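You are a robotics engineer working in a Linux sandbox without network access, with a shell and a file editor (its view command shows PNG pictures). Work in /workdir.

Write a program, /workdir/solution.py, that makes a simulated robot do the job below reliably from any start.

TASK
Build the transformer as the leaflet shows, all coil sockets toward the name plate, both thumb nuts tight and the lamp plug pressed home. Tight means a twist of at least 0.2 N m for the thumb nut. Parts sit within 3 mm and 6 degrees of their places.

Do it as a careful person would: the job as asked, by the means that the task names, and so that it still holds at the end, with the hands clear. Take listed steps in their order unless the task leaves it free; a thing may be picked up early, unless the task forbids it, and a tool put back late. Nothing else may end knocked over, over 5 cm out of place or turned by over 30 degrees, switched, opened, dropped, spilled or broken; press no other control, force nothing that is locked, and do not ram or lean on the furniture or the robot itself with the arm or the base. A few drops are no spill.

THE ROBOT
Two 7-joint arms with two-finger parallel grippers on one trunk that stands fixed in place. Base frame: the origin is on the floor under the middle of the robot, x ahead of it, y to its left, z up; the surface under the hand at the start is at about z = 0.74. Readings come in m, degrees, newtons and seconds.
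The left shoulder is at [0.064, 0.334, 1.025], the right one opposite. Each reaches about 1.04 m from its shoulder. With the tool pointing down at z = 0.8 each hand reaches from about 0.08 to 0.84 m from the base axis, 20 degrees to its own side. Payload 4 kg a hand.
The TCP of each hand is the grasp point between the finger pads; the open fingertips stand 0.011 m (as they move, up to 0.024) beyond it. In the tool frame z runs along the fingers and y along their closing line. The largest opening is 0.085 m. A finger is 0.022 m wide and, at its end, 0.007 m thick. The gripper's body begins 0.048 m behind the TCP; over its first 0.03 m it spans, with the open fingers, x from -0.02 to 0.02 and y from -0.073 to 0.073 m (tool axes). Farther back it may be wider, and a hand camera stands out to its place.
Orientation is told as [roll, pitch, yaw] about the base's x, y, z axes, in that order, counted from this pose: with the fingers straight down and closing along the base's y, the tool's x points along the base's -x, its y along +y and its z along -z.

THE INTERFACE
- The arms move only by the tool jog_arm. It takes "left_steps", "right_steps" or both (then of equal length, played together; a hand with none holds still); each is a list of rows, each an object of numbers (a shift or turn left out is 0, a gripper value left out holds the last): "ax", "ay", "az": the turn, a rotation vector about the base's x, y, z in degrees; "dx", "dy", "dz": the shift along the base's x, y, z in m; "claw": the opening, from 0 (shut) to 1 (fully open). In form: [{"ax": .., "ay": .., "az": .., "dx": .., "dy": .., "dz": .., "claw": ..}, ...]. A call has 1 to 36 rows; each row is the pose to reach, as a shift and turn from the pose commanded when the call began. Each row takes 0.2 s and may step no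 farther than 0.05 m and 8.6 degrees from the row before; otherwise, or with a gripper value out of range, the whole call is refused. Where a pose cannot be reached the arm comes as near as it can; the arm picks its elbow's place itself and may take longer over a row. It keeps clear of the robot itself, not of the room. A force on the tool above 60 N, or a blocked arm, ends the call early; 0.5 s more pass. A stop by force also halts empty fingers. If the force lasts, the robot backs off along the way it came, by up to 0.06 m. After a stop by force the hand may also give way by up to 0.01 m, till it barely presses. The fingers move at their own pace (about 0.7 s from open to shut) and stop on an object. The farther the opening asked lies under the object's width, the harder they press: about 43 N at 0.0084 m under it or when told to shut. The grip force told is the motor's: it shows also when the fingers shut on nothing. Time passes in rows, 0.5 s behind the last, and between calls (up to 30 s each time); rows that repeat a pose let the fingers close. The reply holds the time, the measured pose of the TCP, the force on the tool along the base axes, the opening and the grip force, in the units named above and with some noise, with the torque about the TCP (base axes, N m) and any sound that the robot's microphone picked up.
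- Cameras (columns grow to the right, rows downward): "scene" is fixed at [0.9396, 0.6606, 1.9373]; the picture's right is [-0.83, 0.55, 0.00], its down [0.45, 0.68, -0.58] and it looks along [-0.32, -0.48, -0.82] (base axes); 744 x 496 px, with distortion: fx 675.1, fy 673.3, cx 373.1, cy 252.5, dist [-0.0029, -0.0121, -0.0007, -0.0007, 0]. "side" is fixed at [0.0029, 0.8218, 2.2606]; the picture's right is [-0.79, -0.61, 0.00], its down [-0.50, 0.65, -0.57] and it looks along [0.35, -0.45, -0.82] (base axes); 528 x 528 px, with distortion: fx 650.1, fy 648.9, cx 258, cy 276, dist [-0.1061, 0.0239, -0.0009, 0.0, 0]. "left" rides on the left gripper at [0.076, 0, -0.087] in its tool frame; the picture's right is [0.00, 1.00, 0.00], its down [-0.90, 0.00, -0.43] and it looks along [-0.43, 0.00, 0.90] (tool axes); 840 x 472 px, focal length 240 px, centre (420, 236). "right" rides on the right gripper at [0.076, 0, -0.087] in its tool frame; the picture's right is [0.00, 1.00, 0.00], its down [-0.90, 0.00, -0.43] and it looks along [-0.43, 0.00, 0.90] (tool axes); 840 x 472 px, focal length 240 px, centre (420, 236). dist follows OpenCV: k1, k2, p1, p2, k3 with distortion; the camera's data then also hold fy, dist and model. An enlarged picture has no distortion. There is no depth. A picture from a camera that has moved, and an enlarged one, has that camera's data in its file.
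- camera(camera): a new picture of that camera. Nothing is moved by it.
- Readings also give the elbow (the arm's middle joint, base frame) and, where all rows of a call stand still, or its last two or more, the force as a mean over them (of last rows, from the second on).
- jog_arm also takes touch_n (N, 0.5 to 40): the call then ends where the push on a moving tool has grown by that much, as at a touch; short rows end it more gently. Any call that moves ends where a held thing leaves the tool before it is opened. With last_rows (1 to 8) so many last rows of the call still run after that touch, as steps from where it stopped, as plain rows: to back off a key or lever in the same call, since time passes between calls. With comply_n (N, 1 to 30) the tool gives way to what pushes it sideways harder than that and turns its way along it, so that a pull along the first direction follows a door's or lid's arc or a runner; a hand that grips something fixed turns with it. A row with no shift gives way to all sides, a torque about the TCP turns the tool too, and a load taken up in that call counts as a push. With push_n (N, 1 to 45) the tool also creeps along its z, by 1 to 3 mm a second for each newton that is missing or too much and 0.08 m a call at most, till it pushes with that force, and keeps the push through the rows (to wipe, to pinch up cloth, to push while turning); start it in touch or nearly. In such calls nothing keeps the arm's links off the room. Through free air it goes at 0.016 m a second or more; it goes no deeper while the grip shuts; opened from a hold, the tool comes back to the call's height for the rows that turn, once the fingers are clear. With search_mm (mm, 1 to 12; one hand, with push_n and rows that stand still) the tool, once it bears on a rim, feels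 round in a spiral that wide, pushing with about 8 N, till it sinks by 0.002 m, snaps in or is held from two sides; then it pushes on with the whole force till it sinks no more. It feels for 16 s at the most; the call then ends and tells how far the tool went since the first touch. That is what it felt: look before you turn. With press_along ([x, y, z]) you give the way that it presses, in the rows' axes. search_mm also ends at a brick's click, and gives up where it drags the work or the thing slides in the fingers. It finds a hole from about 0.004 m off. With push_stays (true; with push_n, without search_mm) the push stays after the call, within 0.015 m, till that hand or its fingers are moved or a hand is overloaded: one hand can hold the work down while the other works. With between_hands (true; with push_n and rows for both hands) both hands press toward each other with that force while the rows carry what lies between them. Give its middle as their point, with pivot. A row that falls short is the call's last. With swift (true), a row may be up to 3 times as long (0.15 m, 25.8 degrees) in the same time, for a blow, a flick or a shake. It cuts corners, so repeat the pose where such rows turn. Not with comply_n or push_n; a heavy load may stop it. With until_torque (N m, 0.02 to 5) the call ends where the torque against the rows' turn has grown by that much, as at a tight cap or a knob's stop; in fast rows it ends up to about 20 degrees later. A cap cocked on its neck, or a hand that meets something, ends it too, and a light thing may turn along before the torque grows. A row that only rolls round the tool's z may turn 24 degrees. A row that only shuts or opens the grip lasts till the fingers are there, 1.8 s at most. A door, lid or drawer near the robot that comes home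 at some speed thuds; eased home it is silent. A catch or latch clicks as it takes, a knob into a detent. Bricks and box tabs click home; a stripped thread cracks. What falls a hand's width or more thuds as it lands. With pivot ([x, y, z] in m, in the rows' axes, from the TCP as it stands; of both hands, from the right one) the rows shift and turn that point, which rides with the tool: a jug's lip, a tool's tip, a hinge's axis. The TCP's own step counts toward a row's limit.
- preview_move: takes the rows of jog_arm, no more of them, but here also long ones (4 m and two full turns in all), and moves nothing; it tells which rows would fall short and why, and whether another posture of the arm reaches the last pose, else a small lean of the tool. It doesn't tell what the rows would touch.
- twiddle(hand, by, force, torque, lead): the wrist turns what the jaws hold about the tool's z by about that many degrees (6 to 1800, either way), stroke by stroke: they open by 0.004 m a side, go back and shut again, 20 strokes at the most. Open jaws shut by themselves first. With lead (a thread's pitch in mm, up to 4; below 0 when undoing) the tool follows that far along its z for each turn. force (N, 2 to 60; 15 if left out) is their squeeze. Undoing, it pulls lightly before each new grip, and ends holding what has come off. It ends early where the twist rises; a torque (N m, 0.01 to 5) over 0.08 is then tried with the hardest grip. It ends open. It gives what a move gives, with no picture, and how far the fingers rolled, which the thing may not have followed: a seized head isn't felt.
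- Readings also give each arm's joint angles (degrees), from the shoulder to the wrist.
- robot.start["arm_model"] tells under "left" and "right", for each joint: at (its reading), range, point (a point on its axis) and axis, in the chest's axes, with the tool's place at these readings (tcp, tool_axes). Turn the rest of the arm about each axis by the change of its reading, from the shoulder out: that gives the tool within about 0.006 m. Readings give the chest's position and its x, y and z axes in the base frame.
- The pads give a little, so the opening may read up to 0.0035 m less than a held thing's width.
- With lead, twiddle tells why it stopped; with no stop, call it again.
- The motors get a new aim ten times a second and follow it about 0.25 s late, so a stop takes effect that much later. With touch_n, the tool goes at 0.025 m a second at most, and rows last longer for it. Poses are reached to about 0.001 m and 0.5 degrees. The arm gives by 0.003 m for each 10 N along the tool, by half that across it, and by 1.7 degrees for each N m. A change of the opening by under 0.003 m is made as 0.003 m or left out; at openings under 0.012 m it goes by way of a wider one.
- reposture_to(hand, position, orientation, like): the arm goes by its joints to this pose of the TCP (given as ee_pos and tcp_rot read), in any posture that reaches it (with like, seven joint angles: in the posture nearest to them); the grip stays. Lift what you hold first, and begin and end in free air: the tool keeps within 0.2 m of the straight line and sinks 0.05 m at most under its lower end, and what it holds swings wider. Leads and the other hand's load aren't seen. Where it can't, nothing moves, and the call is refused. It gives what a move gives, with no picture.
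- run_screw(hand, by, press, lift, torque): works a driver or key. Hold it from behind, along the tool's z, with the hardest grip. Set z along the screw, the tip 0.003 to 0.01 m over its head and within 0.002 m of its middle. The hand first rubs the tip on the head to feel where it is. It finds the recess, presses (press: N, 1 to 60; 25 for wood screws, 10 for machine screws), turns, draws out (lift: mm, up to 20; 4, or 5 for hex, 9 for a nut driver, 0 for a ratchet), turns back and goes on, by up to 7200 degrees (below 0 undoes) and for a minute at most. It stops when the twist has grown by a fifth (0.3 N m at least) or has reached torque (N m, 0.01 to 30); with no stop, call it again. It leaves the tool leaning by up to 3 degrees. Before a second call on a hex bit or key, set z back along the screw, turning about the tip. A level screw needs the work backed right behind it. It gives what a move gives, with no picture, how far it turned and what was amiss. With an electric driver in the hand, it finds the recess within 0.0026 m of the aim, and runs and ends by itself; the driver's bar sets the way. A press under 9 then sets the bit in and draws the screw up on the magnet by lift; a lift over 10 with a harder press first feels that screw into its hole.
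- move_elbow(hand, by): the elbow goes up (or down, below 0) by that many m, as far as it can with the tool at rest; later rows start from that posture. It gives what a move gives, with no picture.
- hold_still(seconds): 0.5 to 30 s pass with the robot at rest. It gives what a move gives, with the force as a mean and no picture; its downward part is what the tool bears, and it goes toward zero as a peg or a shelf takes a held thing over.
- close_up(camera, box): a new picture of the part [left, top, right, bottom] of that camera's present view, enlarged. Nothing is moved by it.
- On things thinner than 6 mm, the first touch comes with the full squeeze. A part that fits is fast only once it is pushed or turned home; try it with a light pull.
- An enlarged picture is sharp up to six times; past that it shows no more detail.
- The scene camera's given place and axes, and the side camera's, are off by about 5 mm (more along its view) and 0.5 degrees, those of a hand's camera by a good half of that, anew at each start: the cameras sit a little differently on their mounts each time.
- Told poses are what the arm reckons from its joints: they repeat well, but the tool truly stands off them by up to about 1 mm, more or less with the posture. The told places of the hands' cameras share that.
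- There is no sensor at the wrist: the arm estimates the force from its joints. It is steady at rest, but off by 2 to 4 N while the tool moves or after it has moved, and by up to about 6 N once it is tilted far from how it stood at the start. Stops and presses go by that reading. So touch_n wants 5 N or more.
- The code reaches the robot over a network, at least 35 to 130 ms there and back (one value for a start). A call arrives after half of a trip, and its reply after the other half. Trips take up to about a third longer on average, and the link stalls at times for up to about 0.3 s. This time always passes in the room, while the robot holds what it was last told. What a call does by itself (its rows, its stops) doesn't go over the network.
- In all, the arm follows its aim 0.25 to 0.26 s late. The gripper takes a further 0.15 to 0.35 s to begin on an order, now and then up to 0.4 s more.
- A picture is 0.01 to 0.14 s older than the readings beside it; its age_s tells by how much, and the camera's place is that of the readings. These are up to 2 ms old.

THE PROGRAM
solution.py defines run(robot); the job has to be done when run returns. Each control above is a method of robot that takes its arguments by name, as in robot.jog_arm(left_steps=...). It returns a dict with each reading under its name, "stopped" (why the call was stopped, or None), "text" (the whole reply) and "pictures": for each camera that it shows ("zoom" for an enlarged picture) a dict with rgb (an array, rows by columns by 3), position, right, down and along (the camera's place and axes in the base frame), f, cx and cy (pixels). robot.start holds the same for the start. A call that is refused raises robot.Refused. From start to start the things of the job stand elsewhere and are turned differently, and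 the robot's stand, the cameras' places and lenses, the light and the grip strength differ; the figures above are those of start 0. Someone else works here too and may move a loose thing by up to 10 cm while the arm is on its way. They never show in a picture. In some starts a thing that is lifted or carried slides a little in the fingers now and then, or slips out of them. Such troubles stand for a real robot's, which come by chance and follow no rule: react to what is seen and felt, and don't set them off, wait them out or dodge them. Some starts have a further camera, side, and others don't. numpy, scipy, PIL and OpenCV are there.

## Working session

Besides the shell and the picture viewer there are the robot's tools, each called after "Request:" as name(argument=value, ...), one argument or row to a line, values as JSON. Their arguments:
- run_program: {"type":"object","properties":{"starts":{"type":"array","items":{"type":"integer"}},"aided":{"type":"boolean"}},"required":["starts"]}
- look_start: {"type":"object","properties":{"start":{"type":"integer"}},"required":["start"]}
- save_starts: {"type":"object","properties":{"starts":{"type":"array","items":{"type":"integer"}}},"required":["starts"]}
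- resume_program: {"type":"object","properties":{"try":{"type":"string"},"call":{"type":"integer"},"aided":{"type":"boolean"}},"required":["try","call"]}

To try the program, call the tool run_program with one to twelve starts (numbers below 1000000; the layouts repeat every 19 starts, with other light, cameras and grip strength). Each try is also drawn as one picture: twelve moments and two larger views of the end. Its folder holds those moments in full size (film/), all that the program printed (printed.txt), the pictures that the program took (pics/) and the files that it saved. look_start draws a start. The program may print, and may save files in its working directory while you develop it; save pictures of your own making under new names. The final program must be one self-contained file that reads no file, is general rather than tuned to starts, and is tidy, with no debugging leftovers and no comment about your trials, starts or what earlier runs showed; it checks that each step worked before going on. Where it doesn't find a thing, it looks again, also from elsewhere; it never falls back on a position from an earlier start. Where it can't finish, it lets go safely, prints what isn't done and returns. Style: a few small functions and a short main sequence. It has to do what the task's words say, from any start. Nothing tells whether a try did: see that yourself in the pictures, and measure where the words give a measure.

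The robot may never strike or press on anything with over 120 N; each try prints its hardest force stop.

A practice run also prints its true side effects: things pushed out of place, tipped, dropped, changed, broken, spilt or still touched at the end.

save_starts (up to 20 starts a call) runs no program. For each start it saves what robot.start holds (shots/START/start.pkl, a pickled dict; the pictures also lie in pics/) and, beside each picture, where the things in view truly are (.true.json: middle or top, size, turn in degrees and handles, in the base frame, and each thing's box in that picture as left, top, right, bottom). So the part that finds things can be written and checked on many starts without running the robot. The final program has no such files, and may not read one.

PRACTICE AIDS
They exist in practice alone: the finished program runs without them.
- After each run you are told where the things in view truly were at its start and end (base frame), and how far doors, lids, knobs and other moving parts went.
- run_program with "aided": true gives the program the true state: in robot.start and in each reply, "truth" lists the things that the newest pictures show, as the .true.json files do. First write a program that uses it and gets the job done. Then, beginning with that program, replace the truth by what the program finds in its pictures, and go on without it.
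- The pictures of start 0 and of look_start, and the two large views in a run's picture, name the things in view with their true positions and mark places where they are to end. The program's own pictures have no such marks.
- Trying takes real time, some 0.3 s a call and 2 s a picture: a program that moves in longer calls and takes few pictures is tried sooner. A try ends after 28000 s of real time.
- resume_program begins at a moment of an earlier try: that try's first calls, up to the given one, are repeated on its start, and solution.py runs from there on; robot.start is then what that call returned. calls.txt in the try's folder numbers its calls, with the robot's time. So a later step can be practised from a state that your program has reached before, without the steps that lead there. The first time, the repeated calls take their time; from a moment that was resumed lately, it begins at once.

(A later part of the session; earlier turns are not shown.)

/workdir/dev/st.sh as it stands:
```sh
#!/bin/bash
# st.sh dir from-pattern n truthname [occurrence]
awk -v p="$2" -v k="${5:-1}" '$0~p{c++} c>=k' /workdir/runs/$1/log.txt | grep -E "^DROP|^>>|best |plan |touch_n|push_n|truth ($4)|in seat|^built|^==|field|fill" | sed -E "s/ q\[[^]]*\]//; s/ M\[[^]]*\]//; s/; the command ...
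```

Request:
run_program(
  starts=[49,50,51,52,53,54,55,56,58,61,64,66],
  aided=true,
)

```text
start 49: the program ran to its end; ended at 2246 s after 814 calls; force stops 0; side effects: none; picture: runs/027_start49/film.png
truly, at the start (base frame, m): horseshoe core middle [0.722, 0.388, 0.776], turned -81.0 degrees; red coil middle [0.664, 0.124, 0.764], turned -164.0 degrees; green coil middle [0.418, -0.245, 0.752], turned 156.0 degrees; yellow coil middle [0.546, -0.166, 0.752], turned 151.0 degrees; iron yoke middle [0.542, 0.292, 0.75], turned -76.0 degrees; clamp bar middle [0.355, -0.026, 0.745], turned 169.0 degrees; thumb nut middle [0.508, 0.176, 0.747], turned -35.0 degrees; thumb nut middle [0.704, -0.248, 0.747], turned -162.0 degrees; lamp plug middle [0.695, -0.034, 0.749], turned 132.0 degrees; lamp holder middle [0.64, -0.24, 0.75], turned -90.0 degrees
truly, at the end (base frame, m): horseshoe core middle [0.585, 0.04, 0.788], turned 90.0 degrees; red coil middle [0.582, 0.075, 0.796], turned -90.0 degrees; green coil middle [0.582, 0.006, 0.784], turned -90.0 degrees; yellow coil middle [0.571, 0.006, 0.808], turned -89.0 degrees; iron yoke middle [0.585, 0.04, 0.834], turned -90.0 degrees; clamp bar middle [0.586, 0.04, 0.849], turned 90.0 degrees; thumb nut middle [0.585, 0.122, 0.861], turned -141.0 degrees; thumb nut middle [0.585, -0.042, 0.861], turned 85.0 degrees; lamp plug middle [0.545, 0.005, 0.831], turned 91.0 degrees; blue resistor middle [0.487, 0.657, 0.765], turned -90.0 degrees; white link plug middle [0.549, 0.657, 0.765], turned -90.0 degrees
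core: dev drop
core: the core isn't in the fingers
core: the core isn't in the fingers
yellow coil: dev drop
left nut: the left hand didn't get through: stopped in row 7 (left hand): the held thing left the tool; the commanded pose is now the measured one
right nut: dev drop
lamp plug: dev drop

start 50: the program ran to its end; ended at 2183 s after 769 calls; force stops 0; side effects: none; picture: runs/027_start50/film.png
truly, at the start (base frame, m): horseshoe core middle [0.707, 0.256, 0.776], turned -76.0 degrees; red coil middle [0.754, 0.109, 0.764], turned 175.0 degrees; green coil middle [0.775, -0.086, 0.752], turned 141.0 degrees; yellow coil middle [0.871, -0.236, 0.752], turned 175.0 degrees; iron yoke middle [0.707, 0.432, 0.75], turned 167.0 degrees; clamp bar middle [0.436, 0.062, 0.745], turned -127.0 degrees; thumb nut middle [0.76, 0.177, 0.747], turned 10.0 degrees; thumb nut middle [0.595, -0.159, 0.747], turned -96.0 degrees; lamp plug middle [0.551, 0.018, 0.749], turned -154.0 degrees; lamp holder middle [0.69, -0.24, 0.75], turned -90.0 degrees
truly, at the end (base frame, m): horseshoe core middle [0.635, 0.04, 0.788], turned -90.0 degrees; red coil middle [0.631, 0.076, 0.796], turned -90.0 degrees; green coil middle [0.632, 0.006, 0.784], turned -89.0 degrees; yellow coil middle [0.621, 0.005, 0.808], turned -89.0 degrees; iron yoke middle [0.635, 0.04, 0.834], turned 90.0 degrees; clamp bar middle [0.636, 0.041, 0.849], turned -90.0 degrees; thumb nut middle [0.635, -0.042, 0.861], turned -120.0 degrees; thumb nut middle [0.635, 0.122, 0.861], turned -138.0 degrees; lamp plug middle [0.595, 0.004, 0.831], turned -89.0 degrees; blue resistor middle [0.537, 0.657, 0.765], turned -90.0 degrees
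green coil: dev drop
yellow coil: dev drop
yoke: the yoke isn't in the fingers
yoke: dev drop
clamp bar: dev drop
right nut: dev drop
right nut: the fingers met something on the way to the right nut
lamp plug: dev drop

start 51: the program ran to its end; ended at 1538 s after 504 calls; force stops 0; side effects: none; picture: runs/027_start51/film.png
truly, at the start (base frame, m): horseshoe core middle [0.468, 0.226, 0.776], turned -73.0 degrees; red coil middle [0.703, 0.385, 0.764], turned 29.0 degrees; green coil middle [0.594, -0.18, 0.752], turned 59.0 degrees; yellow coil middle [0.692, -0.169, 0.752], turned -10.0 degrees; iron yoke middle [0.773, 0.23, 0.75], turned -43.0 degrees; clamp bar middle [0.409, -0.124, 0.745], turned 50.0 degrees; thumb nut middle [0.627, 0.23, 0.747], turned -105.0 degrees; thumb nut middle [0.703, -0.292, 0.747], turned -9.0 degrees; lamp plug middle [0.507, -0.296, 0.749], turned 178.0 degrees
truly, at the end (base frame, m): horseshoe core middle [0.585, -0.01, 0.788], turned 91.0 degrees; red coil middle [0.581, 0.026, 0.796], turned -90.0 degrees; green coil middle [0.582, -0.045, 0.784], turned -90.0 degrees; yellow coil middle [0.572, -0.045, 0.808], turned -90.0 degrees; iron yoke middle [0.585, -0.01, 0.834], turned -90.0 degrees; clamp bar middle [0.585, -0.01, 0.849], turned 90.0 degrees; thumb nut middle [0.585, 0.072, 0.861], turned -145.0 degrees; thumb nut middle [0.585, -0.092, 0.861], turned -149.0 degrees; lamp plug middle [0.546, -0.046, 0.831], turned 90.0 degrees; blue resistor middle [0.487, 0.607, 0.765], turned -90.0 degrees; white link plug middle [0.549, 0.607, 0.765], turned -90.0 degrees; black transistor middle [0.611, 0.609, 0.765], turned -90.0 degrees; parts holder middle [0.58, 0.64, 0.75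], turned -90.0 degrees
core: dev drop
red coil: dev drop
yellow coil: dev drop
clamp bar: dev drop
right nut: dev drop

start 52: the program ran to its end; ended at 1872 s after 672 calls; force stops 0; side effects: none; picture: runs/027_start52/film.png
truly, at the start (base frame, m): horseshoe core middle [0.752, 0.191, 0.776], turned 116.0 degrees; red coil middle [0.546, 0.374, 0.764], turned 42.0 degrees; green coil middle [0.461, -0.22, 0.752], turned -1.0 degrees; yellow coil middle [0.748, -0.054, 0.752], turned -7.0 degrees; iron yoke middle [0.425, 0.129, 0.75], turned -175.0 degrees; clamp bar middle [0.512, 0.073, 0.745], turned -89.0 degrees; thumb nut middle [0.553, 0.258, 0.747], turned 62.0 degrees; thumb nut middle [0.85, -0.228, 0.747], turned -74.0 degrees; lamp plug middle [0.402, -0.001, 0.749], turned -113.0 degrees
truly, at the end (base frame, m): horseshoe core middle [0.635, 0.04, 0.788], turned 90.0 degrees; red coil middle [0.632, 0.076, 0.796], turned -90.0 degrees; green coil middle [0.632, 0.006, 0.784], turned -90.0 degrees; yellow coil middle [0.622, 0.005, 0.808], turned -89.0 degrees; iron yoke middle [0.634, 0.041, 0.834], turned -90.0 degrees; clamp bar middle [0.635, 0.04, 0.849], turned 90.0 degrees; thumb nut middle [0.635, 0.122, 0.861], turned 72.0 degrees; thumb nut middle [0.635, -0.042, 0.861], turned -121.0 degrees; lamp plug middle [0.596, 0.004, 0.831], turned 91.0 degrees; blue resistor middle [0.537, 0.657, 0.765], turned -90.0 degrees
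red coil: the left hand didn't get through: stopped in row 7 (left hand): the held thing left the tool; the commanded pose is now the measured one
green coil: dev drop
left nut: dev drop
right nut: dev drop

start 53: the program ran to its end; ended at 1954 s after 737 calls; force stops 0; side effects: tf nut0 on the floor; picture: runs/027_start53/film.png
truly, at the start (base frame, m): horseshoe core middle [0.687, 0.189, 0.776], turned -55.0 degrees; red coil middle [0.549, 0.211, 0.764], turned -111.0 degrees; green coil middle [0.714, -0.028, 0.752], turned -77.0 degrees; yellow coil middle [0.601, -0.413, 0.752], turned 25.0 degrees; iron yoke middle [0.418, 0.062, 0.75], turned 89.0 degrees; clamp bar middle [0.479, 0.049, 0.745], turned 77.0 degrees; thumb nut middle [0.682, 0.083, 0.747], turned 173.0 degrees; thumb nut middle [0.561, -0.18, 0.747], turned 15.0 degrees; lamp plug middle [0.439, -0.175, 0.749], turned -11.0 degrees; lamp holder middle [0.64, -0.29, 0.75], turned -90.0 degrees
truly, at the end (base frame, m): horseshoe core middle [0.585, -0.009, 0.788], turned 90.0 degrees; red coil middle [0.581, 0.026, 0.796], turned -90.0 degrees; green coil middle [0.582, -0.044, 0.784], turned -90.0 degrees; yellow coil middle [0.572, -0.045, 0.808], turned -89.0 degrees; iron yoke middle [0.585, -0.01, 0.834], turned 90.0 degrees; clamp bar middle [0.585, -0.009, 0.849], turned 90.0 degrees; thumb nut middle [-0.326, 3.037, 0.013], turned -81.0 degrees; thumb nut middle [0.585, 0.072, 0.861], turned -124.0 degrees; lamp plug middle [0.439, -0.175, 0.749], turned -11.0 degrees; blue resistor middle [0.487, 0.607, 0.765], turned -90.0 degrees; white link plug middle [0.549, 0.607, 0.765], turned -90.0 degrees; black transistor middle [0.611, 0.609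, 0.765], turned -90.0 degrees; parts holder middle [0.58, 0.64, 0.75], turned -90.0 degrees
core: dev drop
yoke: dev drop
left nut: dev drop
right nut: dev drop
right nut: the right nut isn't seen
right nut: the right nut isn't seen
right nut: the right nut isn't seen
right nut: the right nut isn't seen
right nut: the right nut isn't seen
right nut: the right nut isn't seen
right nut: the right nut isn't seen
right nut: the right nut isn't seen
right nut: the right nut isn't seen
the right nut can't be built in; not done: right nut, lamp plug

start 54: the program ran to its end; ended at 1790 s after 646 calls; force stops 0; side effects: none; picture: runs/027_start54/film.png
truly, at the start (base frame, m): horseshoe core middle [0.523, 0.122, 0.776], turned -83.0 degrees; red coil middle [0.6, 0.143, 0.764], turned -51.0 degrees; green coil middle [0.718, -0.026, 0.752], turned -18.0 degrees; yellow coil middle [0.482, -0.216, 0.752], turned -20.0 degrees; iron yoke middle [0.413, 0.119, 0.75], turned -168.0 degrees; clamp bar middle [0.342, -0.06, 0.745], turned 46.0 degrees; thumb nut middle [0.707, 0.088, 0.747], turned 158.0 degrees; thumb nut middle [0.475, -0.298, 0.747], turned 34.0 degrees; lamp plug middle [0.736, -0.375, 0.749], turned -4.0 degrees; lamp holder middle [0.64, -0.34, 0.75], turned -90.0 degrees
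truly, at the end (base frame, m): horseshoe core middle [0.585, -0.06, 0.788], turned -89.0 degrees; red coil middle [0.581, -0.025, 0.796], turned -89.0 degrees; green coil middle [0.582, -0.096, 0.784], turned -90.0 degrees; yellow coil middle [0.572, -0.096, 0.808], turned -90.0 degrees; iron yoke middle [0.585, -0.062, 0.834], turned 91.0 degrees; clamp bar middle [0.585, -0.061, 0.849], turned -90.0 degrees; thumb nut middle [0.585, 0.022, 0.861], turned 15.0 degrees; thumb nut middle [0.585, -0.142, 0.861], turned -53.0 degrees; lamp plug middle [0.546, -0.096, 0.831], turned 90.0 degrees; blue resistor middle [0.487, 0.557, 0.765], turned -90.0 degrees; white link plug middle [0.549, 0.557, 0.765], turned -90.0 degrees; black transistor middle [0.611, 0.559, 0.765], turned -90.0 degrees; parts holder middle [0.58, 0.59, 0.75], turned -90.0 degrees
core: the right hand didn't get through: stopped in row 6 (right hand): the held thing left the tool; the commanded pose is now the measured one
green coil: dev drop
yoke: dev drop
left nut: dev drop
right nut: dev drop

start 55: the program ran to its end; ended at 2306 s after 903 calls; force stops 0; side effects: tf nut1 on the floor; tf holder was pushed out of place; picture: runs/027_start55/film.png
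truly, at the start (base frame, m): horseshoe core middle [0.655, 0.07, 0.776], turned 76.0 degrees; red coil middle [0.348, 0.219, 0.764], turned -47.0 degrees; green coil middle [0.647, -0.112, 0.752], turned -87.0 degrees; yellow coil middle [0.71, -0.248, 0.752], turned 19.0 degrees; iron yoke middle [0.519, 0.345, 0.75], turned 33.0 degrees; clamp bar middle [0.41, 0.074, 0.745], turned 72.0 degrees; thumb nut middle [0.605, 0.355, 0.747], turned 74.0 degrees; thumb nut middle [0.433, -0.074, 0.747], turned -19.0 degrees; lamp plug middle [0.726, -0.105, 0.749], turned 165.0 degrees; lamp holder middle [0.64, -0.24, 0.75], turned -90.0 degrees
truly, at the end (base frame, m): horseshoe core middle [0.585, 0.04, 0.788], turned -90.0 degrees; red coil middle [0.582, 0.076, 0.796], turned -90.0 degrees; green coil middle [0.582, 0.005, 0.784], turned -90.0 degrees; yellow coil middle [0.571, 0.004, 0.808], turned -90.0 degrees; iron yoke middle [0.585, 0.04, 0.834], turned -90.0 degrees; clamp bar middle [0.585, 0.04, 0.849], turned -90.0 degrees; thumb nut middle [0.585, 0.122, 0.861], turned -79.0 degrees; thumb nut middle [-0.096, 1.926, 0.013], turned -77.0 degrees; lamp plug middle [0.726, -0.105, 0.749], turned 165.0 degrees; blue resistor middle [0.487, 0.657, 0.765], turned -90.0 degrees; white link plug middle [0.549, 0.657, 0.765], turned -90.0 degrees
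red coil: the fingers met something on the way to the red coil
red coil: dev drop
yellow coil: dev drop
clamp bar: dev drop
left nut: dev drop
right nut: dev drop
right nut: the right nut isn't seen
right nut: the right nut isn't seen
right nut: the right nut can't be taken as it lies
right nut: the right nut isn't seen
right nut: the right nut isn't seen
right nut: the right nut isn't seen
right nut: the right nut isn't seen
right nut: the right nut isn't seen
right nut: the right nut isn't seen
the right nut can't be built in; not done: right nut, lamp plug

start 56: the program ran to its end; ended at 2888 s after 1125 calls; force stops 0; side effects: none; picture: runs/027_start56/film.png
truly, at the start (base frame, m): horseshoe core middle [0.669, 0.197, 0.776], turned -129.0 degrees; red coil middle [0.628, 0.3, 0.764], turned 36.0 degrees; green coil middle [0.63, -0.209, 0.752], turned -125.0 degrees; yellow coil middle [0.483, -0.011, 0.752], turned -9.0 degrees; iron yoke middle [0.499, 0.117, 0.75], turned -71.0 degrees; clamp bar middle [0.752, 0.03, 0.745], turned 104.0 degrees; thumb nut middle [0.436, 0.281, 0.747], turned -60.0 degrees; thumb nut middle [0.434, -0.211, 0.747], turned -25.0 degrees; lamp plug middle [0.496, -0.136, 0.749], turned -131.0 degrees; lamp holder middle [0.69, -0.29, 0.75], turned -90.0 degrees
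truly, at the end (base frame, m): horseshoe core middle [0.635, -0.01, 0.788], turned 90.0 degrees; red coil middle [0.631, 0.025, 0.796], turned -91.0 degrees; green coil middle [0.631, -0.044, 0.784], turned -90.0 degrees; yellow coil middle [0.621, -0.045, 0.808], turned -90.0 degrees; iron yoke middle [0.635, -0.011, 0.834], turned 90.0 degrees; clamp bar middle [0.635, -0.009, 0.849], turned 91.0 degrees; thumb nut middle [0.587, 0.003, 0.759], turned -49.0 degrees; thumb nut middle [0.635, 0.072, 0.861], turned -105.0 degrees; lamp plug middle [0.496, -0.136, 0.749], turned -131.0 degrees; blue resistor middle [0.537, 0.607, 0.765], turned -90.0 degrees; white link plug middle [0.599, 0.607, 0.765], turned -90.0 degrees
red coil: dev drop
green coil: dev drop
green coil: the green coil isn't in the fingers
green coil: the green coil isn't where it was
yellow coil: dev drop
yoke: the right hand didn't get through: stopped in row 6 (right hand): the held thing left the tool; the commanded pose is now the measured one
clamp bar: the clamp bar isn't in the fingers
clamp bar: the fingers met something on the way to the clamp bar
right nut: the right nut isn't in the fingers
right nut: the left hand didn't get through: stopped in row 9 (left hand): the held thing left the tool; the commanded pose is now the measured one
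right nut: dev drop
right nut: the right nut isn't seen
right nut: the right nut isn't seen
right nut: the right nut isn't seen
right nut: the right nut isn't seen
right nut: the right nut isn't seen
right nut: the right nut isn't seen
right nut: the right nut isn't seen
the right nut can't be built in; not done: right nut, lamp plug

start 58: the program ran to its end; ended at 2180 s after 909 calls; force stops 0; side effects: tf nut1 is still touched; picture: runs/027_start58/film.png
truly, at the start (base frame, m): horseshoe core middle [0.771, 0.247, 0.776], turned -102.0 degrees; red coil middle [0.734, -0.102, 0.764], turned 105.0 degrees; green coil middle [0.666, -0.332, 0.752], turned -83.0 degrees; yellow coil middle [0.555, -0.223, 0.752], turned -178.0 degrees; iron yoke middle [0.57, 0.213, 0.75], turned -70.0 degrees; clamp bar middle [0.419, 0.047, 0.745], turned 42.0 degrees; thumb nut middle [0.73, 0.414, 0.747], turned -146.0 degrees; thumb nut middle [0.771, 0.071, 0.747], turned -164.0 degrees; lamp plug middle [0.66, -0.101, 0.749], turned 27.0 degrees; lamp holder middle [0.69, -0.24, 0.75], turned -90.0 degrees
truly, at the end (base frame, m): horseshoe core middle [0.635, 0.04, 0.788], turned 90.0 degrees; red coil middle [0.633, 0.075, 0.796], turned -90.0 degrees; green coil middle [0.632, 0.005, 0.784], turned -90.0 degrees; yellow coil middle [0.621, 0.005, 0.808], turned -90.0 degrees; iron yoke middle [0.635, 0.04, 0.834], turned -90.0 degrees; clamp bar middle [0.636, 0.041, 0.849], turned 90.0 degrees; thumb nut middle [0.73, 0.414, 0.747], turned -146.0 degrees; thumb nut middle [0.635, 0.122, 0.89], turned 165.0 degrees; lamp plug middle [0.711, -0.172, 0.749], turned 87.0 degrees; transformer leaflet middle [0.942, 0.108, 0.873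], turned -96.0 degrees; lamp holder middle [0.69, -0.24, 0.75], turned -90.0 degrees
core: the left hand didn't get through: stopped in row 17 (left hand): the held thing left the tool; the commanded pose is now the measured one
red coil: dev drop
red coil: the left hand didn't get through: stopped in row 6 (left hand): the held thing left the tool; the commanded pose is now the measured one
green coil: dev drop
yoke: dev drop
yoke: the yoke isn't in the fingers
yoke: the fingers met something on the way to the yoke
clamp bar: dev drop
clamp bar: the left hand didn't get through: it fell short
left nut: dev drop
left nut: the left nut doesn't go into its place
left nut: there is no free spot for the left nut
left nut: there is no free spot for the left nut
left nut: there is no free spot for the left nut
left nut: there is no free spot for the left nut
left nut: there is no free spot for the left nut
left nut: there is no free spot for the left nut
left nut: there is no free spot for the left nut
left nut: there is no free spot for the left nut
the left nut can't be built in; not done: left nut, right nut, lamp plug
there is no free spot for the left nut
there is no free spot for the left nut
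there is no free spot for the left nut

start 61: the program ran to its end; ended at 1919 s after 759 calls; force stops 0; side effects: none; picture: runs/027_start61/film.png
truly, at the start (base frame, m): horseshoe core middle [0.606, 0.326, 0.776], turned 36.0 degrees; red coil middle [0.631, 0.429, 0.764], turned 10.0 degrees; green coil middle [0.533, 0.215, 0.752], turned -1.0 degrees; yellow coil middle [0.487, -0.087, 0.752], turned -106.0 degrees; iron yoke middle [0.775, 0.228, 0.75], turned -9.0 degrees; clamp bar middle [0.761, -0.027, 0.745], turned 111.0 degrees; thumb nut middle [0.496, 0.312, 0.747], turned 50.0 degrees; thumb nut middle [0.468, -0.184, 0.747], turned -11.0 degrees; lamp plug middle [0.544, -0.307, 0.749], turned -110.0 degrees; blue resistor middle [0.537, 0.657, 0.765], turned -90.0 degrees; white link plug middle [0.599, 0.657, 0.765], turned -90.0 degrees; black transistor middle [0.661, 0.659, 0.765], turned -90.0 degrees; parts holder middle [0.63, 0.69, 0.75], turned -90.0 degrees; lamp holder middle [0.69, -0.24, 0.75], turned -90.0 degrees
truly, at the end (base frame, m): horseshoe core middle [0.635, 0.04, 0.788], turned 90.0 degrees; red coil middle [0.632, 0.075, 0.796], turned -90.0 degrees; green coil middle [0.632, 0.005, 0.784], turned -90.0 degrees; yellow coil middle [0.621, 0.005, 0.808], turned -90.0 degrees; iron yoke middle [0.636, 0.04, 0.834], turned -90.0 degrees; clamp bar middle [0.716, -0.011, 0.745], turned 70.0 degrees; thumb nut middle [0.496, 0.312, 0.747], turned 50.0 degrees; thumb nut middle [0.468, -0.184, 0.747], turned -11.0 degrees; lamp plug middle [0.544, -0.307, 0.749], turned -110.0 degrees; blue resistor middle [0.537, 0.657, 0.765], turned -90.0 degrees
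core: dev drop
red coil: dev drop
green coil: dev drop
yellow coil: dev drop
clamp bar: dev drop
clamp bar: the clamp bar can't be taken as it lies
clamp bar: the clamp bar can't be taken as it lies
clamp bar: the clamp bar can't be taken as it lies
clamp bar: the clamp bar can't be taken as it lies
clamp bar: the clamp bar can't be taken as it lies
clamp bar: the clamp bar can't be taken as it lies
clamp bar: the clamp bar can't be taken as it lies
clamp bar: the clamp bar can't be taken as it lies
clamp bar: the clamp bar can't be taken as it lies
the clamp bar can't be built in; not done: clamp bar, left nut, right nut, lamp plug

start 64: the program ran to its end; ended at 1834 s after 756 calls; force stops 0; side effects: tf nut0 on the floor; picture: runs/027_start64/film.png
truly, at the start (base frame, m): horseshoe core middle [0.661, 0.301, 0.776], turned -121.0 degrees; red coil middle [0.521, 0.237, 0.764], turned -96.0 degrees; green coil middle [0.7, 0.053, 0.752], turned 51.0 degrees; yellow coil middle [0.791, -0.299, 0.752], turned -170.0 degrees; iron yoke middle [0.743, 0.245, 0.75], turned 83.0 degrees; clamp bar middle [0.375, 0.007, 0.745], turned -175.0 degrees; thumb nut middle [0.54, 0.314, 0.747], turned 117.0 degrees; thumb nut middle [0.543, -0.137, 0.747], turned -29.0 degrees; lamp plug middle [0.552, -0.304, 0.749], turned 170.0 degrees; lamp holder middle [0.64, -0.24, 0.75], turned -90.0 degrees
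truly, at the end (base frame, m): horseshoe core middle [0.585, 0.04, 0.788], turned 90.0 degrees; red coil middle [0.582, 0.076, 0.796], turned -90.0 degrees; green coil middle [0.582, 0.005, 0.784], turned -90.0 degrees; yellow coil middle [0.571, 0.005, 0.808], turned -90.0 degrees; iron yoke middle [0.585, 0.04, 0.834], turned 90.0 degrees; clamp bar middle [0.586, 0.04, 0.849], turned 90.0 degrees; thumb nut middle [-0.8, 0.348, 0.013], turned -155.0 degrees; thumb nut middle [0.543, -0.137, 0.747], turned -29.0 degrees; lamp plug middle [0.552, -0.304, 0.749], turned 170.0 degrees; blue resistor middle [0.487, 0.657, 0.765], turned -90.0 degrees
green coil: dev drop
yoke: the yoke isn't in the fingers
yoke: dev drop
left nut: dev drop
left nut: the left nut isn't seen
left nut: the left nut isn't seen
left nut: the left nut isn't seen
left nut: the left nut isn't seen
left nut: the left nut isn't seen
left nut: the left nut isn't seen
left nut: the left nut isn't seen
left nut: the left nut isn't seen
left nut: the left nut isn't seen
the left nut can't be built in; not done: left nut, right nut, lamp plug

start 66: the program ran to its end; ended at 1318 s after 539 calls; force stops 0; side effects: none; picture: runs/027_start66/film.png
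truly, at the start (base frame, m): horseshoe core middle [0.665, 0.311, 0.776], turned -147.0 degrees; red coil middle [0.489, 0.075, 0.764], turned -103.0 degrees; green coil middle [0.569, -0.201, 0.752], turned -4.0 degrees; yellow coil middle [0.629, -0.408, 0.752], turned 38.0 degrees; iron yoke middle [0.57, 0.256, 0.75], turned -122.0 degrees; clamp bar middle [0.427, -0.136, 0.745], turned -179.0 degrees; thumb nut middle [0.367, 0.165, 0.747], turned -87.0 degrees; thumb nut middle [0.713, -0.401, 0.747], turned 40.0 degrees; lamp plug middle [0.447, -0.227, 0.749], turned -81.0 degrees; lamp holder middle [0.69, -0.29, 0.75], turned -90.0 degrees
truly, at the end (base frame, m): horseshoe core middle [0.635, -0.01, 0.788], turned 90.0 degrees; red coil middle [0.797, 0.078, 0.764], turned 56.0 degrees; green coil middle [0.569, -0.201, 0.752], turned -4.0 degrees; yellow coil middle [0.629, -0.408, 0.752], turned 38.0 degrees; iron yoke middle [0.57, 0.256, 0.75], turned -122.0 degrees; clamp bar middle [0.427, -0.136, 0.745], turned -179.0 degrees; thumb nut middle [0.367, 0.165, 0.747], turned -87.0 degrees; thumb nut middle [0.713, -0.401, 0.747], turned 40.0 degrees; lamp plug middle [0.447, -0.227, 0.749], turned -81.0 degrees; blue resistor middle [0.537, 0.607, 0.765], turned -90.0 degrees; white link plug middle [0.599, 0.607, 0.765], turned -90.0 degrees
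core: dev drop
red coil: dev drop
red coil: the red coil can't be taken as it lies
red coil: the red coil isn't seen
red coil: the red coil can't be taken as it lies
red coil: the red coil isn't seen
red coil: the red coil can't be taken as it lies
red coil: the red coil isn't seen
red coil: the red coil can't be taken as it lies
red coil: the red coil isn't seen
red coil: the red coil can't be taken as it lies
the red coil can't be built in; not done: red coil, green coil, yellow coil, yoke, clamp bar, left nut, right nut, lamp plug
```

```bash
cd /workdir; echo "## 55"; dev/st.sh 027_start55 "DROP right" 400 "thumb|lamp hold" | grep -v -E "in seat None|best NUT of 3 |^==" | head -40; echo "## 58"; dev/st.sh 027_start58 "DROP left" 60 thumb
```

```text
## 55
DROP right nut at [-0. -82. 182.]
 truth thumb nut (275, 198, 753) -68.0 (26, 26, 14) {'tilt': 90, [0.736, 0.77]}
 truth thumb nut (224, 651, 50) 146.0 (26, 26, 14) {'tilt': 147, [0.036, 0.064]}
>> right nut: dev drop
 truth thumb nut (77, 1186, 13) -77.0 (26, 26, 14) {'tilt': 90, [-0.005, 0.031]}
 truth thumb nut (-28, 1636, 13) 103.0 (26, 26, 14) {'tilt': 90, [-0.003, 0.029]}
 truth thumb nut (-96, 1926, 13) -77.0 (26, 26, 14) {'tilt': 90, [-0.005, 0.031]}
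 field573 dark views 4 max 0.75 7.6s
 fill NUT n=19 [576.1 -27.2 758.9] [-89.25 60.26 -117.2 ] 0.8s
 best NUT of 19 #15 q=0.14 e=-11/-14 [583. -6.2 752.9] [-88.9 -61.02 147.56]
>> right nut: the right nut isn't seen
 field610 dark views 4 max 0.75 10.9s
 fill NUT n=23 [594.1 -29.7 758.5] [-43.1 89.47 -69.22] 1.4s
 best NUT of 23 #18 q=0.15 e=-20/-34 [593.9 -17.6 760. ] [-86.13 0.27 -18.2 ]
>> right nut: the right nut isn't seen
 field652 dark views 4 max 0.75 5.6s
 fill NUT n=23 [594.5 -26.5 755.3] [177.93 2.13 167.04] 0.5s
 best NUT of 23 #8 q=0.46 e=9/1 [592.5 -17.5 757.2] [-11.85 -83.18 -76.4 ]
 plan right nut at [592.5 -17.5 757.2] [-11.85 -83.18 -76.4 ]: None 0.8s
>> right nut: the right nut can't be taken as it lies
 field689 dark views 4 max 0.75 5.8s
 fill NUT n=22 [571.2 -29.5 759.5] [-89.98 30.06 -97. ] 0.6s
 best NUT of 22 #12 q=0.11 e=-23/-24 [582.4 -7.6 760. ] [-87.29 -34.97 132.24]
>> right nut: the right nut isn't seen
 field731 dark views 4 max 0.75 5.3s
 fill NUT n=12 [595.5 -44.2 757.8] [-61.06 -88.86 49.01] 0.4s
 best NUT of 12 #5 q=0.10 e=-56/-65 [594.8 -21.2 750.7] [-2.13 -0.31 67.84]
>> right nut: the right nut isn't seen
 field773 dark views 4 max 0.75 6.2s
 fill NUT n=20 [593.1 -25.8 754.8] [-179.77 -0.01 -138.24] 0.6s
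 best NUT of 20 #5 q=0.25 e=-6/-10 [591.7 -3.2 756.9] [83.68 52.6 2.83]
>> right nut: the right nut isn't seen
 field812 dark views 4 max 0.75 7.7s
 fill NUT n=13 [594.6 -42.2 759.1] [-168.85 89.27 7.63] 1.3s
 best NUT of 13 #9 q=0.10 e=-57/-57 [594.9 -21.4 751.3] [-2.92 -1.17 127.25]
>> right nut: the right nut isn't seen
 field851 dark views 4 max 0.75 5.7s
 fill NUT n=14 [594.7 -41.5 757.7] [108.5 89.35 -72.65] 0.7s
 best NUT of 14 #4 q=0.08 e=-60/-62 [595. -22.6 752.2] [-3.92 -0. 17.31]
>> right nut: the right nut isn't seen
## 58
DROP left nut at [3. 80. 182.]
 truth thumb nut (466, 88, 747) 156.0 (26, 26, 14) {'tilt': 180, [0.74, 0.754]}
>> left nut: dev drop
 field824 dark views 4 max 1.00 6.8s
 fill NUT n=4 [466.2 87. 745.1] [179.95 0.06 167.95] 0.6s
 best NUT of 4 #0 q=0.68 e=292/291 [465.9 87.7 749.7] [179.7 -0.06 166.87]
== left nut
 plan left nut at [465.9 87.7 749.7] [179.7 -0.06 166.87]: left w26 [465.9 87.8 764.1] [0. -0. -73.13] -> [505.1 38.5 766.6] [-0.1 -0.29 120. ] 4.5s
 best NUT of 4 #2 q=0.68 e=70/69 [465.5 89.5 752.2] [179.7 -0.07 -14.63]
 plan left nut at [465.5 89.5 752.2] [179.7 -0.07 -14.63]: left w26 [465.5 89.4 764.1] [0. -0. -74.64] -> [505.1 38.5 764.1] [0.09 0.3 -60. ] 2.5s
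 #837 t2010.1 l jog_14 {'touch_n': 10} -> [466. 89.4 763.8] [0.3 0.2 -74.9] F[0.2 -0.9 2.8] g44.5/0.0 
 truth thumb nut (468, 88, 747) 155.0 (26, 26, 14) {'tilt': 180, [0.74, 0.754]}
 best NUT of 1 #0 q=0.23 e=-2/-999 [32.8 475.6 752.2] [179.92 -0.3 60. ]
 best NUT of 7 #0 q=0.67 e=67/2 [33. 475.6 754.9] [-179.9 -0.16 60.01]
 best NUT of 7 #0 q=0.73 e=67/-5 [34.6 475.6 752.8] [-179.5 0.2 60.02]
 truth thumb nut (468, 88, 782) 154.0 (26, 26, 14) {'tilt': 180, [0.775, 0.789]}
 truth thumb nut (507, 37, 777) 169.0 (26, 26, 14) {'tilt': 179, [0.77, 0.784]}
 truth thumb nut (509, 37, 747) 169.0 (26, 26, 14) {'tilt': 180, [0.74, 0.754]}
 #842 t2020.7 l jog_14 {'touch_n': 10} -> [506. 38.4 763.8] [0.1 0.2 -59.9] F[-2.9 0.4 8.8] g25.6/33.5 
 plan left nut at [505.1 38.7 752.1] [180. 0. 0.]: left w26 [495.1 38.7 764.4] [0. -30. 0.] -> [505.1 57.9 760.5] [-0. 60. 90.] 1.3s
 best NUT of 4 #0 q=0.75 e=86/86 [507.7 37.8 752. ] [179.99 0.01 -1.26]
 plan left nut at [507.7 37.8 752. ] [179.99 0.01 -1.26]: left w26 [497.7 38. 764.4] [0. -30. -1.26] -> [505.1 58. 760.5] [0. 59.99 89.99] 1.9s
 #853 t2049.2 l jog_14 {'touch_n': 10} -> [498.3 37.8 764.3] [0.2 -30. -1.2] F[0.3 -0.5 0.9] g44.5/0.1 
 best NUT of 1 #0 q=0.88 e=92/-999 [508.1 48.1 751.4] [-179.94 0.08 -0. ]
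 best NUT of 7 #1 q=0.88 e=92/-5 [508.1 48.1 751.4] [-179.94 0.07 -0. ]
 best NUT of 7 #1 q=0.89 e=92/-5 [507.7 48.1 751.6] [-179.92 0.14 -0.01]
 truth thumb nut (509, 37, 781) 169.0 (26, 26, 14) {'tilt': 180, [0.774, 0.789]}
 truth thumb nut (498, 42, 808) -146.0 (26, 26, 14) {'tilt': 130, [0.792, 0.824]}
 truth thumb nut (503, 39, 818) -146.0 (26, 26, 14) {'tilt': 100, [0.802, 0.834]}
 truth thumb nut (505, 39, 801) -169.0 (26, 26, 14) {'tilt': 92, [0.786, 0.817]}
 truth thumb nut (506, 39, 801) -169.0 (26, 26, 14) {'tilt': 93, [0.786, 0.816]}
 truth thumb nut (507, 39, 786) 179.0 (26, 26, 14) {'tilt': 90, [0.771, 0.801]}
 truth thumb nut (507, 39, 753) 179.0 (26, 26, 14) {'tilt': 90, [0.738, 0.768]}
 #862 t2067.6 l jog_14 {'touch_n': 10} -> [504.8 58. 760.1] [0. 60.1 89.7] F[-1.1 -0.9 4.3] g25.6/34.3 
 truth thumb nut (508, 39, 753) 179.0 (26, 26, 14) {'tilt': 90, [0.738, 0.768]}
 plan left nut at [505.1 45.7 750.5] [90. 90. 0.]: left w26 [505.1 20.5 764.7] [0. -45. 90.] -> [495.1 28.6 763.3] [-0. 45. -135.] 0.5s
 best NUT of 4 #0 q=0.84 e=67/28 [508.1 46. 750.4] [178.09 89.98 87.72]
 plan left nut at [508.1 46. 750.4] [178.09 89.98 87.72]: left w26 [507.9 20.8 764.6] [0. -45. 89.63] -> [495.1 28.6 763.3] [-0. 45.02 -135. ] 0.5s
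 #870 t2084.8 l jog_14 {'touch_n': 10} -> [507.8 21.1 765. ] [0.3 -45. 89.4] F[0.3 -0.1 1.4] g44.5/0.0 
 truth thumb nut (510, 39, 753) -179.0 (26, 26, 14) {'tilt': 90, [0.737, 0.768]}
 best NUT of 1 #0 q=0.75 e=63/-999 [49.2 -510.2 749.9] [-34.1 89.62 145.91]
 best NUT of 7 #1 q=0.82 e=64/-8 [49.1 -510.1 750.3] [-92.47 89.78 87.57]
 best NUT of 7 #0 q=0.89 e=47/-6 [51. -510.2 748.3] [-1.99 83.64 178.01]
 truth thumb nut (510, 40, 787) -179.0 (26, 26, 14) {'tilt': 90, [0.772, 0.803]}
 truth thumb nut (501, 26, 783) 179.0 (26, 26, 14) {'tilt': 41, [0.768, 0.798]}
 truth thumb nut (506, 38, 779) -123.0 (26, 26, 14) {'tilt': 1, [0.772, 0.786]}
 truth thumb nut (507, 39, 747) -123.0 (26, 26, 14) {'tilt': 1, [0.74, 0.754]}
 #877 t2100.5 l jog_14 {'touch_n': 10} -> [495.9 28.9 764.2] [-0.4 44.7 -135.3] F[1. 0.5 5.8] g25.2/37.5 
 truth thumb nut (507, 38, 747) -123.0 (26, 26, 14) {'tilt': 0, [0.74, 0.754]}
 plan left nut at [505.1 38.7 738.1] [0. 0. 45.]: left w26 [505.1 38.7 765.1] [0. 0. -135.] -> [635.5 120.5 879.2] [0.02 -0.16 149.92] 0.2s
 best NUT of 4 #0 q=0.74 e=56/56 [508.9 39.9 738.2] [0. -0.01 44.63]
 plan left nut at [508.9 39.9 738.2] [0. -0.01 44.63]: left w26 [508.9 39.9 765.2] [0. 0. -135.37] -> [635.5 120.5 879.2] [0.02 -0.17 149.92] 0.2s
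 #888 t2132.6 l jog_14 {'touch_n': 10} -> [508.7 39.2 765.4] [-0.1 -0.2 -135.6] F[0.6 0.3 1.6] g43.9/0.1 
 truth thumb nut (509, 37, 747) -122.0 (26, 26, 14) {'tilt': 0, [0.74, 0.754]}
 best NUT of 1 #0 q=0.32 e=-1/-999 [-396. 328.9 738. ] [0.14 -0.03 -179.99]
 best NUT of 7 #0 q=0.54 e=53/8 [-395.8 329. 742.5] [0.12 -0.16 -179.98]
 best NUT of 7 #0 q=0.88 e=62/8 [-393.5 328.9 739.6] [0.16 -1.81 179.96]
 truth thumb nut (509, 38, 782) -122.0 (26, 26, 14) {'tilt': 0, [0.775, 0.789]}
 truth thumb nut (634, 122, 899) 164.0 (26, 26, 14) {'tilt': 0, [0.892, 0.906]}
 best NUT of 1 #0 q=0.49 e=49/-999 [-494.8 -422.8 894.7] [-0.07 -0.11 -179.96]
```

```bash
cd /workdir && ls && wc -l src/* && cat dev/build.sh
```

```text
backup
dev
pics
runs
shots
solution.py
src
start0
  171 src/1_geometry.py
  116 src/2_kit.py
  289 src/3_vision.py
  151 src/4_arm.py
  196 src/5_bench.py
  111 src/6_plan.py
  358 src/7_work.py
 1392 total
#!/bin/bash
cd /workdir; cat src/*.py > solution.py; cp solution.py dev/sol.py
for f in "$@"; do cat dev/$f.py >> solution.py; done
python3 -c "import ast;ast.parse(open('solution.py').read())"
```

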